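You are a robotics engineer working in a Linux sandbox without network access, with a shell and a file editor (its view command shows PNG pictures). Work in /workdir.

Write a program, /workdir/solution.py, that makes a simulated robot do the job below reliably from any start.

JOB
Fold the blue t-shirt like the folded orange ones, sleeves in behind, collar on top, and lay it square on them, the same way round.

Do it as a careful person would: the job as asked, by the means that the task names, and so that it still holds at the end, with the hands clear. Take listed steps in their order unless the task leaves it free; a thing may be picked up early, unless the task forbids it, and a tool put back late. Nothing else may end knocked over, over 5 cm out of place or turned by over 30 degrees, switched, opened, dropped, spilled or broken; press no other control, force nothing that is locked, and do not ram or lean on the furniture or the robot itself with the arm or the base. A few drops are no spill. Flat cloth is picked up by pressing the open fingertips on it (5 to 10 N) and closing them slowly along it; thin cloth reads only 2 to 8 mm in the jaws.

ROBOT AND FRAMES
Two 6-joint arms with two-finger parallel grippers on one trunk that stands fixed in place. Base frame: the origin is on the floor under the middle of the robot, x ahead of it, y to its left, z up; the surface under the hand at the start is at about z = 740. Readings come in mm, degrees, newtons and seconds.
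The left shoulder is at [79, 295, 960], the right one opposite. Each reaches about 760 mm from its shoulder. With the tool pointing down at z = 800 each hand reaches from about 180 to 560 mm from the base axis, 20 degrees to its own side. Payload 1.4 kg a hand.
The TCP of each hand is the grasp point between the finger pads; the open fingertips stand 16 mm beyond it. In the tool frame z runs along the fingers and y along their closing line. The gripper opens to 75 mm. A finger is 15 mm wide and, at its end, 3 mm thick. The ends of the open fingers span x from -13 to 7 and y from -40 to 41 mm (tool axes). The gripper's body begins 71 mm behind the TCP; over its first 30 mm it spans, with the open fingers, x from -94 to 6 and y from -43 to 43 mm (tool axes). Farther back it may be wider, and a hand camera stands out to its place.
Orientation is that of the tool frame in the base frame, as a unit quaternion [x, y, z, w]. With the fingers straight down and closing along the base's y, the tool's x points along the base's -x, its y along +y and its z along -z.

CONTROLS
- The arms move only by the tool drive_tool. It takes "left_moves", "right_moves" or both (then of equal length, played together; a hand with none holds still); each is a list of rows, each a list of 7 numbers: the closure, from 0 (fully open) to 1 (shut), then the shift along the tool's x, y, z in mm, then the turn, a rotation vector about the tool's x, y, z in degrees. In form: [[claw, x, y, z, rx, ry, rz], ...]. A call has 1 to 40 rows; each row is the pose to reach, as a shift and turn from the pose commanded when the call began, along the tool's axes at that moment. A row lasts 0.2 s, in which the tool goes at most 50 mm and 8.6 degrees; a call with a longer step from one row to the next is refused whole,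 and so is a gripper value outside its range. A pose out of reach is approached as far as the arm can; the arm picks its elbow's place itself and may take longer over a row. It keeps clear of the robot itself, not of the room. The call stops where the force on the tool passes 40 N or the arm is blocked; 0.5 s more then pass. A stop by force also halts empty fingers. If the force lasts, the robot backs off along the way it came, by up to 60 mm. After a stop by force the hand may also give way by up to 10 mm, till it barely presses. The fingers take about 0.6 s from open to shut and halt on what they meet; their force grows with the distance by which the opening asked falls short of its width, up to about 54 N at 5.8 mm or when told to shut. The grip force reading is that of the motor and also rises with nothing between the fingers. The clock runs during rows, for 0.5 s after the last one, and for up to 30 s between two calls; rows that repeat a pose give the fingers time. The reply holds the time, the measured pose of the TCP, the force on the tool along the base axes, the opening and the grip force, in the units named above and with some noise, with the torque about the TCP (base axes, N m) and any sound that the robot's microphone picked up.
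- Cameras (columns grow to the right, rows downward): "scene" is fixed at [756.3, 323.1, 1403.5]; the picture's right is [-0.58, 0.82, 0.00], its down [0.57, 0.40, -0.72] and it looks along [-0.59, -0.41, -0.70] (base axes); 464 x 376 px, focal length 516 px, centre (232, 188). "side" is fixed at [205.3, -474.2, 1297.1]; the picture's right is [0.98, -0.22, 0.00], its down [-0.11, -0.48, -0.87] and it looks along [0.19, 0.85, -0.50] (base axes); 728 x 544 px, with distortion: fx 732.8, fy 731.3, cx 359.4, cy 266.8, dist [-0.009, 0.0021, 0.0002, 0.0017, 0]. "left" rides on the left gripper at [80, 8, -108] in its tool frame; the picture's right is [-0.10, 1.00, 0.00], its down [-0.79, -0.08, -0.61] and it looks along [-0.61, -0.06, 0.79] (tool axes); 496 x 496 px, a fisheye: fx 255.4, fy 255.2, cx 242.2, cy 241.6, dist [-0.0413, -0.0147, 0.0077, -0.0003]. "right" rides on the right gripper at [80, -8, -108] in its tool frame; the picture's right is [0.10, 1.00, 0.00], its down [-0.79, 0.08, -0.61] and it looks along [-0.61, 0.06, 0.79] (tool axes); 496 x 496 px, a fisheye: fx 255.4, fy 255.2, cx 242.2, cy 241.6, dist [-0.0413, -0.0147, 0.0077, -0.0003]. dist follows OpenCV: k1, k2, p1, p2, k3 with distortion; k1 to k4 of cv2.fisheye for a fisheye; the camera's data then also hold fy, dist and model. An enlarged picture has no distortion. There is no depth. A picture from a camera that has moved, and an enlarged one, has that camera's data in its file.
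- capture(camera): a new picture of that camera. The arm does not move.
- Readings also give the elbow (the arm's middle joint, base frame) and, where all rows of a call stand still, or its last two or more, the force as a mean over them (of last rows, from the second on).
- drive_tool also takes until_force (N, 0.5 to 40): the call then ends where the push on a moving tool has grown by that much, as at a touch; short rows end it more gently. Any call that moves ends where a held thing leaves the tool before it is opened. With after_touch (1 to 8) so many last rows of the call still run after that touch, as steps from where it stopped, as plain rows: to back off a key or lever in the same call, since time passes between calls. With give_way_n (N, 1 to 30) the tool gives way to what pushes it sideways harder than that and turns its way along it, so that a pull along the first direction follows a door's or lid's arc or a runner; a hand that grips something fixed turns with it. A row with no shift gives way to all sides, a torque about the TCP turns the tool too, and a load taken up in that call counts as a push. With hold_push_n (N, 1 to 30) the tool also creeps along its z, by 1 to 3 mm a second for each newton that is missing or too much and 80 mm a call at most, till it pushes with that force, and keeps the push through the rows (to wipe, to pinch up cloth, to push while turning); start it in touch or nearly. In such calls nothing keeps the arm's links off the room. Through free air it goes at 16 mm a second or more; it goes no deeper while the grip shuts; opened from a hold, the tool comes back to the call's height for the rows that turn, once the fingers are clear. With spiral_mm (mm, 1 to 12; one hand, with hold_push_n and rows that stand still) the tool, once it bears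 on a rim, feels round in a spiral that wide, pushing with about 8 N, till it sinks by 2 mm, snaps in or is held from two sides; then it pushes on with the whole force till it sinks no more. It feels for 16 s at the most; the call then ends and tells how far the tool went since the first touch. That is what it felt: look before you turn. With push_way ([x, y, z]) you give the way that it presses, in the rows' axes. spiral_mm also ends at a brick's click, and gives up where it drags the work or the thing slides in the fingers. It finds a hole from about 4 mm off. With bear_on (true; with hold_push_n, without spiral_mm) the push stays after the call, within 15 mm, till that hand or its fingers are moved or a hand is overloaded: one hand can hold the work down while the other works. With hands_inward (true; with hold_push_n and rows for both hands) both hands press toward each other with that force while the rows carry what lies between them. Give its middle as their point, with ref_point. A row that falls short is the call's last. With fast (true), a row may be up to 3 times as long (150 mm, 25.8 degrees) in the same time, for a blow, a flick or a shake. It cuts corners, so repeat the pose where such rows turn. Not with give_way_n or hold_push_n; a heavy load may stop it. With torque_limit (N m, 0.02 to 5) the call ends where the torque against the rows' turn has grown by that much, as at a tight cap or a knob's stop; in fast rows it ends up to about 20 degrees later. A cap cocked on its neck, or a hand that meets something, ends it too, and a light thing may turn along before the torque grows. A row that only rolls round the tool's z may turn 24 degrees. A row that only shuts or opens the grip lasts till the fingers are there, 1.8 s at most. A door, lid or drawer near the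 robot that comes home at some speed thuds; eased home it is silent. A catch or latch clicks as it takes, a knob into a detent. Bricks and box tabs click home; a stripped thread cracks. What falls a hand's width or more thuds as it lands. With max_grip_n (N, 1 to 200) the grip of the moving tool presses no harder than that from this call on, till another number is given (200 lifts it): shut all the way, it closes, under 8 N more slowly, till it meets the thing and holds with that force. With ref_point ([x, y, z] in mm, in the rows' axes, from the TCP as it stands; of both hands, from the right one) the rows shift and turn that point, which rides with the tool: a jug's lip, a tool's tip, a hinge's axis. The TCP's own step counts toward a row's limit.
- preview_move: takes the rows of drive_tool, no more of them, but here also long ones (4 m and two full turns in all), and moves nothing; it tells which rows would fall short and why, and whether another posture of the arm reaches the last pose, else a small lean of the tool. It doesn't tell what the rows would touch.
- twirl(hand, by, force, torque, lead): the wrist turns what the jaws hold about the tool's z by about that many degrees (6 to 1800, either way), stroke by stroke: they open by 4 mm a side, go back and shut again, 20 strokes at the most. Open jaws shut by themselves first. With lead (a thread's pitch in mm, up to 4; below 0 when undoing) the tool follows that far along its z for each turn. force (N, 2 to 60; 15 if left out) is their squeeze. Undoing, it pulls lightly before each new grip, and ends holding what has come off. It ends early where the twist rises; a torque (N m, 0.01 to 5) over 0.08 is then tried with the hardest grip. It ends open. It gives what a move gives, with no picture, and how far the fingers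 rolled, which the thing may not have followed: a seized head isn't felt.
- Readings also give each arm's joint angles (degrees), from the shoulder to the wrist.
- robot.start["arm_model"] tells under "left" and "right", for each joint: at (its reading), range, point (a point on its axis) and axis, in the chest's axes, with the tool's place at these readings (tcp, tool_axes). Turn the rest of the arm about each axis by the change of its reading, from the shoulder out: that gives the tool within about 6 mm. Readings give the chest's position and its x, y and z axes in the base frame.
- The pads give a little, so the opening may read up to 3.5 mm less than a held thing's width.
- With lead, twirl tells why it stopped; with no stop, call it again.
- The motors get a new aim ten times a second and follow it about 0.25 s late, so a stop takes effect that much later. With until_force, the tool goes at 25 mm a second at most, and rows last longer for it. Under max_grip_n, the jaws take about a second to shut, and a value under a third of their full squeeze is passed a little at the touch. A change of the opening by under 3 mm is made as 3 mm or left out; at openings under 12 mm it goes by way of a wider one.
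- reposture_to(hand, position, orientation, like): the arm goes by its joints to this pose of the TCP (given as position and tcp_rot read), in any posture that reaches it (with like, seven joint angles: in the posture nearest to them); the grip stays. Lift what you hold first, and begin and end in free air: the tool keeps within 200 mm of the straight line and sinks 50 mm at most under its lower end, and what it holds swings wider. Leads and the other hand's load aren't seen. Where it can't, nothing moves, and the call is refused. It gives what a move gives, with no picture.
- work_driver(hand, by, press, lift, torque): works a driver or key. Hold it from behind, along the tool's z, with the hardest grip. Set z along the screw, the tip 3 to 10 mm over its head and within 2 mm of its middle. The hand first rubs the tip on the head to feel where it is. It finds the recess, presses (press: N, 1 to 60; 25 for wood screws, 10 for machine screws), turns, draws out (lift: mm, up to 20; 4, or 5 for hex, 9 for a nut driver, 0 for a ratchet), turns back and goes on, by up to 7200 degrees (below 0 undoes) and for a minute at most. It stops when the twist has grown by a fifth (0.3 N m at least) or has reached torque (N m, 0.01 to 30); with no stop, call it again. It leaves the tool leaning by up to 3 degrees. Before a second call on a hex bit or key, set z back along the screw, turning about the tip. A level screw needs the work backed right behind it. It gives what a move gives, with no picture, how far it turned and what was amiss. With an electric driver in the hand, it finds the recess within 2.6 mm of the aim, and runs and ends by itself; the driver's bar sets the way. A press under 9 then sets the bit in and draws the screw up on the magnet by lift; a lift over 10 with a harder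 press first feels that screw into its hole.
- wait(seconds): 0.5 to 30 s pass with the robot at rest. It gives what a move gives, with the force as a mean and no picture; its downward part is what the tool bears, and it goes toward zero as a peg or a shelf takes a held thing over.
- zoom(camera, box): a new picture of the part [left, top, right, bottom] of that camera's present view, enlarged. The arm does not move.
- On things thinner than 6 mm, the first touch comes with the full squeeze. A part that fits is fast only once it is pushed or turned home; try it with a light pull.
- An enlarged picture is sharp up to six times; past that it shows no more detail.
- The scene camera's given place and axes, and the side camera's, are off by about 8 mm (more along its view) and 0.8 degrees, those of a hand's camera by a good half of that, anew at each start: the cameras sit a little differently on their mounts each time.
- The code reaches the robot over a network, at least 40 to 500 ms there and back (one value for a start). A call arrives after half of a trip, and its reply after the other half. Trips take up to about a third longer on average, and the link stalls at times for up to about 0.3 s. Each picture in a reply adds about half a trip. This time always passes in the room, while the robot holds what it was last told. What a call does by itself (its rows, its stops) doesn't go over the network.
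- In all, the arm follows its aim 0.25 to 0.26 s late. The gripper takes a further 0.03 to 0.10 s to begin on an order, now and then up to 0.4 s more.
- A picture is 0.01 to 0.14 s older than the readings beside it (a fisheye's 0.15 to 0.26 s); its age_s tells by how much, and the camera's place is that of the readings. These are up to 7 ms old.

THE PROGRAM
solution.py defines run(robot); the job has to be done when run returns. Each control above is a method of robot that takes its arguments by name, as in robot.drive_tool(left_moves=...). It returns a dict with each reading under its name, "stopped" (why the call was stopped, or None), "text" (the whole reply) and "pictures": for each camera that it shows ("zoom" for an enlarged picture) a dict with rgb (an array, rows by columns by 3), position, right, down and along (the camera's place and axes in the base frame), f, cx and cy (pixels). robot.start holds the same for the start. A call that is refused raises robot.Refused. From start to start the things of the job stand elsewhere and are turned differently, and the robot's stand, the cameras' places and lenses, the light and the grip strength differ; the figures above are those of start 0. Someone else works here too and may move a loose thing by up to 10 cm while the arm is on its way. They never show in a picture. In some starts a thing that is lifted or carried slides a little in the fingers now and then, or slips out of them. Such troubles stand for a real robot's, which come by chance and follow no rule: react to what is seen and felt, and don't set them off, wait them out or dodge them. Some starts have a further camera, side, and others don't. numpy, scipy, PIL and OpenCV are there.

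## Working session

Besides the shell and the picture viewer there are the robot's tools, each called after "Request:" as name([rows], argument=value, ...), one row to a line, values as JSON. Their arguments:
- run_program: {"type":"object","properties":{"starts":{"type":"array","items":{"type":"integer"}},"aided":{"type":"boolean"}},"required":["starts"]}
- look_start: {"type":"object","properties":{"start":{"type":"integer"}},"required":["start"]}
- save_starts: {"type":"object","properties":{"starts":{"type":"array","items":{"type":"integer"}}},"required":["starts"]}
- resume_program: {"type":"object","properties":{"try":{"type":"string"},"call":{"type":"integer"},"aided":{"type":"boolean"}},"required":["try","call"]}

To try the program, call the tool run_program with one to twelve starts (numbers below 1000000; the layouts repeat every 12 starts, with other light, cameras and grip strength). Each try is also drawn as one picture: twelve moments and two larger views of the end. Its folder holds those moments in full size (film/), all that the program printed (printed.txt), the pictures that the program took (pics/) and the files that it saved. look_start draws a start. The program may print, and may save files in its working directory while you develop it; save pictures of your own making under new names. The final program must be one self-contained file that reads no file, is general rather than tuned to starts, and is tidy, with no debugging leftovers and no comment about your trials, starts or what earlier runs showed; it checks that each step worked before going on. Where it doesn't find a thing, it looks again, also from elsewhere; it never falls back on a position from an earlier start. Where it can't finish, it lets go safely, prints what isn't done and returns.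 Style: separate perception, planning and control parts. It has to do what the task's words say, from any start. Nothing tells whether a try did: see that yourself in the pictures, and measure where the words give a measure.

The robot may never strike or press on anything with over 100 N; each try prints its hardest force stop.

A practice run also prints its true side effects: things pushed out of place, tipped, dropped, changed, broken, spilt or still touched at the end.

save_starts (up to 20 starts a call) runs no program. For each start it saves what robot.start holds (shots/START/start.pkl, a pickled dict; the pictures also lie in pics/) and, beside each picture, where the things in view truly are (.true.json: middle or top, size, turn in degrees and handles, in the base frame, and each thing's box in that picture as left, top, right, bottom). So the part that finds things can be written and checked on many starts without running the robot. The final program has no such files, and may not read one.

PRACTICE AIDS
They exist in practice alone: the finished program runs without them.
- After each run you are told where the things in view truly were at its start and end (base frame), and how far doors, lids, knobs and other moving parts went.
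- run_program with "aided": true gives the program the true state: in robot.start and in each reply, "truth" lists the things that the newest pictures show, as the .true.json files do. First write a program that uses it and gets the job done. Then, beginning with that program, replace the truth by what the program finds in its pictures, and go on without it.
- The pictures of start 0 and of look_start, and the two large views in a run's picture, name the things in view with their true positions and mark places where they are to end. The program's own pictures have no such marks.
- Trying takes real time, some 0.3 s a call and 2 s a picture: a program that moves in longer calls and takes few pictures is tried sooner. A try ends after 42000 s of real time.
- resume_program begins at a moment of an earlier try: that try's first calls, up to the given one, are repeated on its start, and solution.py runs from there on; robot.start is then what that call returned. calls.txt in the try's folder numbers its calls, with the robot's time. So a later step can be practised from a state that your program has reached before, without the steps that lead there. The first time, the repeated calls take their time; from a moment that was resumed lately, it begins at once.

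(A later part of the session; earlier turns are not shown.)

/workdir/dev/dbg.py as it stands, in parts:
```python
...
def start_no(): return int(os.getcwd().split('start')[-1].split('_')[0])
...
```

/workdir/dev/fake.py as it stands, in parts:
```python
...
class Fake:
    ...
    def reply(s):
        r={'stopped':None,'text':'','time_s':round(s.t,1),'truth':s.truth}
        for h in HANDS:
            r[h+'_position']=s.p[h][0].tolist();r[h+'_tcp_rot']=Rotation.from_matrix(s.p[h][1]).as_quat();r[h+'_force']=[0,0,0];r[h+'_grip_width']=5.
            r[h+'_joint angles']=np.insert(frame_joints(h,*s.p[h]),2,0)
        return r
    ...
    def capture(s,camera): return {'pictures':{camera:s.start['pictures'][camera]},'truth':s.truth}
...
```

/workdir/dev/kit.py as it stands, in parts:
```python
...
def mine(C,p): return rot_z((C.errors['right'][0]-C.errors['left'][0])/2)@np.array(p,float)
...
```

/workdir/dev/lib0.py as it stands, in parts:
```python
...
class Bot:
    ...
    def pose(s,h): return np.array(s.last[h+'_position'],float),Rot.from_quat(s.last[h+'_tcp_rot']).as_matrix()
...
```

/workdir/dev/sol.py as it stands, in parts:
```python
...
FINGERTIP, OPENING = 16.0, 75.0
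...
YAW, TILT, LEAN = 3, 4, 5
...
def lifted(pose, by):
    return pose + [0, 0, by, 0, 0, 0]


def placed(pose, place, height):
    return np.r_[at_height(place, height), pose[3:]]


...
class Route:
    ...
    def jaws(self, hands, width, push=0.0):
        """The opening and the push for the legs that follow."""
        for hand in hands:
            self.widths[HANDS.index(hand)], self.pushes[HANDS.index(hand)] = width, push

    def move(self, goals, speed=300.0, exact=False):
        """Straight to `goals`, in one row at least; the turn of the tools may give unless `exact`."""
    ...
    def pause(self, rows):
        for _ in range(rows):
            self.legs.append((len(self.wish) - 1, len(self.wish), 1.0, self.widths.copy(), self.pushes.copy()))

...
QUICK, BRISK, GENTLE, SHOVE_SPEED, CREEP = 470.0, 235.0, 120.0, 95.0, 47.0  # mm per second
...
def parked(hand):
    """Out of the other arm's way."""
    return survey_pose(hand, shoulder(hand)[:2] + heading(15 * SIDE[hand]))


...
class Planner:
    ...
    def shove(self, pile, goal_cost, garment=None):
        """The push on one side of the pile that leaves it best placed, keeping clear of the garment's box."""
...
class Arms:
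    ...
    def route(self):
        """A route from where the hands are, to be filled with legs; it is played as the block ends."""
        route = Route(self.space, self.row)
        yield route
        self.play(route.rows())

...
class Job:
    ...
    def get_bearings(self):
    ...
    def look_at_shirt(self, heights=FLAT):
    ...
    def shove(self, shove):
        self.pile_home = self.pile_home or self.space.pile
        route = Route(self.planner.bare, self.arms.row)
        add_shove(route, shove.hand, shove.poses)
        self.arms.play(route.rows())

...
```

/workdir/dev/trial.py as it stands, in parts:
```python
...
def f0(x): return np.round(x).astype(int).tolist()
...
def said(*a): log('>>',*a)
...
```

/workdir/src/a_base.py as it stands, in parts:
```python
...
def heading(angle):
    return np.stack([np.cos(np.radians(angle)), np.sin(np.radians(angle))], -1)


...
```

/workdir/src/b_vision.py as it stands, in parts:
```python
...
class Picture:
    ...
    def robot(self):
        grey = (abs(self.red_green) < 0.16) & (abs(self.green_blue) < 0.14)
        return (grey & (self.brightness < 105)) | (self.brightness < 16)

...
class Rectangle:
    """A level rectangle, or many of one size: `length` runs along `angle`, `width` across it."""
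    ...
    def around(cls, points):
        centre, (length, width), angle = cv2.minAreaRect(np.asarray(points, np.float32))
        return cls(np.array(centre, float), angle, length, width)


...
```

Request:
run_program(starts=[24,25,26,27,30,31,33,35], aided=true)

```text
start 24: the program ran to its end; ended at 165 s after 70 calls; force stops 0; side effects: ct pile was pushed out of place; picture: runs/019_start24/film.png
truly, at the start (base frame, mm): blue t-shirt middle [490.0, 77.0, 766.0], its own corners (two of the hem, then the upper outer ends) [[435.0, 53.0, 746.0], [461.0, 100.0, 742.0], [500.0, 44.0, 741.0], [487.0, 223.0, 747.0]], the middle of its top edge [529.0, 116.0, 742.0], 20% lying open; folded orange t-shirt middle [559.0, -316.0, 771.0], turned -92.0 degrees; folded orange t-shirt middle [557.0, -315.0, 750.0], turned -95.0 degrees
truly, at the end (base frame, mm): blue t-shirt middle [490.0, 77.0, 766.0], its own corners (two of the hem, then the upper outer ends) [[435.0, 53.0, 746.0], [461.0, 100.0, 742.0], [500.0, 44.0, 741.0], [487.0, 223.0, 747.0]], the middle of its top edge [529.0, 116.0, 742.0], 20% lying open; folded orange t-shirt middle [553.0, -167.0, 771.0], turned -79.0 degrees; folded orange t-shirt middle [553.0, -171.0, 750.0], turned -86.0 degrees
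0 steps ['>> DONE\n']

start 25: the program ran to its end; ended at 76 s after 49 calls; force stops 0; side effects: none; picture: runs/019_start25/film.png
truly, at the start (base frame, mm): blue t-shirt middle [498.0, 130.0, 766.0], its own corners (two of the hem, then the upper outer ends) [[442.0, 109.0, 746.0], [471.0, 155.0, 742.0], [507.0, 96.0, 741.0], [504.0, 276.0, 747.0]], the middle of its top edge [540.0, 166.0, 742.0], 20% lying open; folded orange t-shirt middle [450.0, -377.0, 771.0], turned -80.0 degrees; folded orange t-shirt middle [450.0, -367.0, 750.0], turned -83.0 degrees
truly, at the end (base frame, mm): blue t-shirt middle [498.0, 130.0, 766.0], its own corners (two of the hem, then the upper outer ends) [[442.0, 109.0, 746.0], [471.0, 155.0, 742.0], [507.0, 96.0, 741.0], [504.0, 276.0, 747.0]], the middle of its top edge [540.0, 166.0, 742.0], 20% lying open; folded orange t-shirt middle [451.0, -374.0, 771.0], turned -79.0 degrees; folded orange t-shirt middle [452.0, -369.0, 750.0], turned -81.0 degrees
0 steps ['>> DONE\n']

start 26: the program ran to its end; ended at 73 s after 49 calls; force stops 0; side effects: none; picture: runs/019_start26/film.png
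truly, at the start (base frame, mm): blue t-shirt middle [445.0, -49.0, 766.0], its own corners (two of the hem, then the upper outer ends) [[386.0, -50.0, 746.0], [428.0, -17.0, 742.0], [442.0, -84.0, 741.0], [498.0, 87.0, 747.0]], the middle of its top edge [497.0, -29.0, 742.0], 20% lying open; folded orange t-shirt middle [494.0, -412.0, 771.0], turned -107.0 degrees; folded orange t-shirt middle [492.0, -409.0, 750.0], turned -110.0 degrees
truly, at the end (base frame, mm): blue t-shirt middle [445.0, -51.0, 765.0], its own corners (two of the hem, then the upper outer ends) [[386.0, -50.0, 746.0], [428.0, -17.0, 742.0], [442.0, -84.0, 741.0], [499.0, 85.0, 748.0]], the middle of its top edge [498.0, -30.0, 742.0], 20% lying open; folded orange t-shirt middle [493.0, -410.0, 771.0], turned -106.0 degrees; folded orange t-shirt middle [490.0, -410.0, 750.0], turned -109.0 degrees
0 steps ['>> DONE\n']

start 27: the program ran to its end; ended at 69 s after 49 calls; force stops 0; side effects: none; picture: runs/019_start27/film.png
truly, at the start (base frame, mm): blue t-shirt middle [553.0, 35.0, 766.0], its own corners (two of the hem, then the upper outer ends) [[507.0, -4.0, 746.0], [518.0, 49.0, 742.0], [572.0, 6.0, 741.0], [508.0, 174.0, 747.0]], the middle of its top edge [580.0, 83.0, 742.0], 20% lying open; folded orange t-shirt middle [443.0, -321.0, 771.0], turned -93.0 degrees; folded orange t-shirt middle [441.0, -320.0, 750.0], turned -96.0 degrees
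truly, at the end (base frame, mm): blue t-shirt middle [553.0, 35.0, 766.0], its own corners (two of the hem, then the upper outer ends) [[507.0, -4.0, 746.0], [518.0, 49.0, 742.0], [572.0, 6.0, 741.0], [508.0, 174.0, 747.0]], the middle of its top edge [580.0, 83.0, 742.0], 20% lying open; folded orange t-shirt middle [449.0, -306.0, 771.0], turned -96.0 degrees; folded orange t-shirt middle [445.0, -314.0, 750.0], turned -96.0 degrees
0 steps ['>> DONE\n']

start 30: the program ran to its end; ended at 171 s after 70 calls; force stops 0; side effects: ct pile was pushed out of place; picture: runs/019_start30/film.png
truly, at the start (base frame, mm): blue t-shirt middle [551.0, -87.0, 766.0], its own corners (two of the hem, then the upper outer ends) [[498.0, -113.0, 746.0], [521.0, -65.0, 742.0], [563.0, -120.0, 741.0], [541.0, 59.0, 747.0]], the middle of its top edge [589.0, -46.0, 742.0], 20% lying open; folded orange t-shirt middle [536.0, -462.0, 771.0], turned -105.0 degrees; folded orange t-shirt middle [534.0, -460.0, 750.0], turned -108.0 degrees
truly, at the end (base frame, mm): blue t-shirt middle [551.0, -87.0, 766.0], its own corners (two of the hem, then the upper outer ends) [[498.0, -113.0, 746.0], [521.0, -65.0, 742.0], [563.0, -120.0, 741.0], [541.0, 59.0, 747.0]], the middle of its top edge [589.0, -46.0, 742.0], 20% lying open; folded orange t-shirt middle [571.0, -348.0, 771.0], turned -102.0 degrees; folded orange t-shirt middle [568.0, -368.0, 750.0], turned -106.0 degrees
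0 steps ['>> DONE\n']

start 31: the program ran to its end; ended at 163 s after 70 calls; force stops 0; side effects: none; picture: runs/019_start31/film.png
truly, at the start (base frame, mm): blue t-shirt middle [427.0, 49.0, 766.0], its own corners (two of the hem, then the upper outer ends) [[373.0, 24.0, 746.0], [397.0, 72.0, 742.0], [438.0, 16.0, 741.0], [419.0, 195.0, 747.0]], the middle of its top edge [465.0, 89.0, 742.0], 20% lying open
truly, at the end (base frame, mm): blue t-shirt middle [427.0, 49.0, 766.0], its own corners (two of the hem, then the upper outer ends) [[373.0, 24.0, 746.0], [397.0, 72.0, 742.0], [438.0, 16.0, 741.0], [419.0, 195.0, 747.0]], the middle of its top edge [465.0, 89.0, 742.0], 20% lying open; folded orange t-shirt middle [449.0, -436.0, 771.0], turned -95.0 degrees; folded orange t-shirt middle [447.0, -441.0, 750.0], turned -95.0 degrees
0 steps ['>> DONE\n']

start 33: the program ran to its end; ended at 161 s after 70 calls; force stops 0; side effects: ct pile was pushed out of place; ct pile was pushed out of place; picture: runs/019_start33/film.png
truly, at the start (base frame, mm): blue t-shirt middle [520.0, 70.0, 766.0], its own corners (two of the hem, then the upper outer ends) [[461.0, 64.0, 746.0], [500.0, 101.0, 742.0], [520.0, 35.0, 741.0], [562.0, 210.0, 747.0]], the middle of its top edge [570.0, 95.0, 742.0], 20% lying open; folded orange t-shirt middle [512.0, -353.0, 771.0], turned -114.0 degrees; folded orange t-shirt middle [511.0, -345.0, 750.0], turned -116.0 degrees
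truly, at the end (base frame, mm): blue t-shirt middle [520.0, 70.0, 766.0], its own corners (two of the hem, then the upper outer ends) [[461.0, 64.0, 746.0], [500.0, 101.0, 742.0], [520.0, 35.0, 741.0], [562.0, 210.0, 747.0]], the middle of its top edge [570.0, 95.0, 742.0], 20% lying open; folded orange t-shirt middle [500.0, -178.0, 771.0], turned -88.0 degrees; folded orange t-shirt middle [517.0, -282.0, 750.0], turned -104.0 degrees
0 steps ['>> DONE\n']

start 35: the program ran to its end; ended at 166 s after 70 calls; force stops 0; side effects: ct pile was pushed out of place; picture: runs/019_start35/film.png
truly, at the start (base frame, mm): blue t-shirt middle [500.0, 82.0, 766.0], its own corners (two of the hem, then the upper outer ends) [[446.0, 57.0, 746.0], [470.0, 105.0, 742.0], [511.0, 49.0, 741.0], [493.0, 228.0, 747.0]], the middle of its top edge [539.0, 122.0, 742.0], 20% lying open; folded orange t-shirt middle [569.0, -292.0, 771.0], turned -111.0 degrees
truly, at the end (base frame, mm): blue t-shirt middle [500.0, 82.0, 766.0], its own corners (two of the hem, then the upper outer ends) [[446.0, 57.0, 746.0], [470.0, 105.0, 742.0], [511.0, 49.0, 741.0], [493.0, 228.0, 747.0]], the middle of its top edge [539.0, 122.0, 742.0], 20% lying open; folded orange t-shirt middle [580.0, -212.0, 771.0], turned -104.0 degrees; folded orange t-shirt middle [574.0, -262.0, 750.0], turned -111.0 degrees
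0 steps ['>> DONE\n']
```

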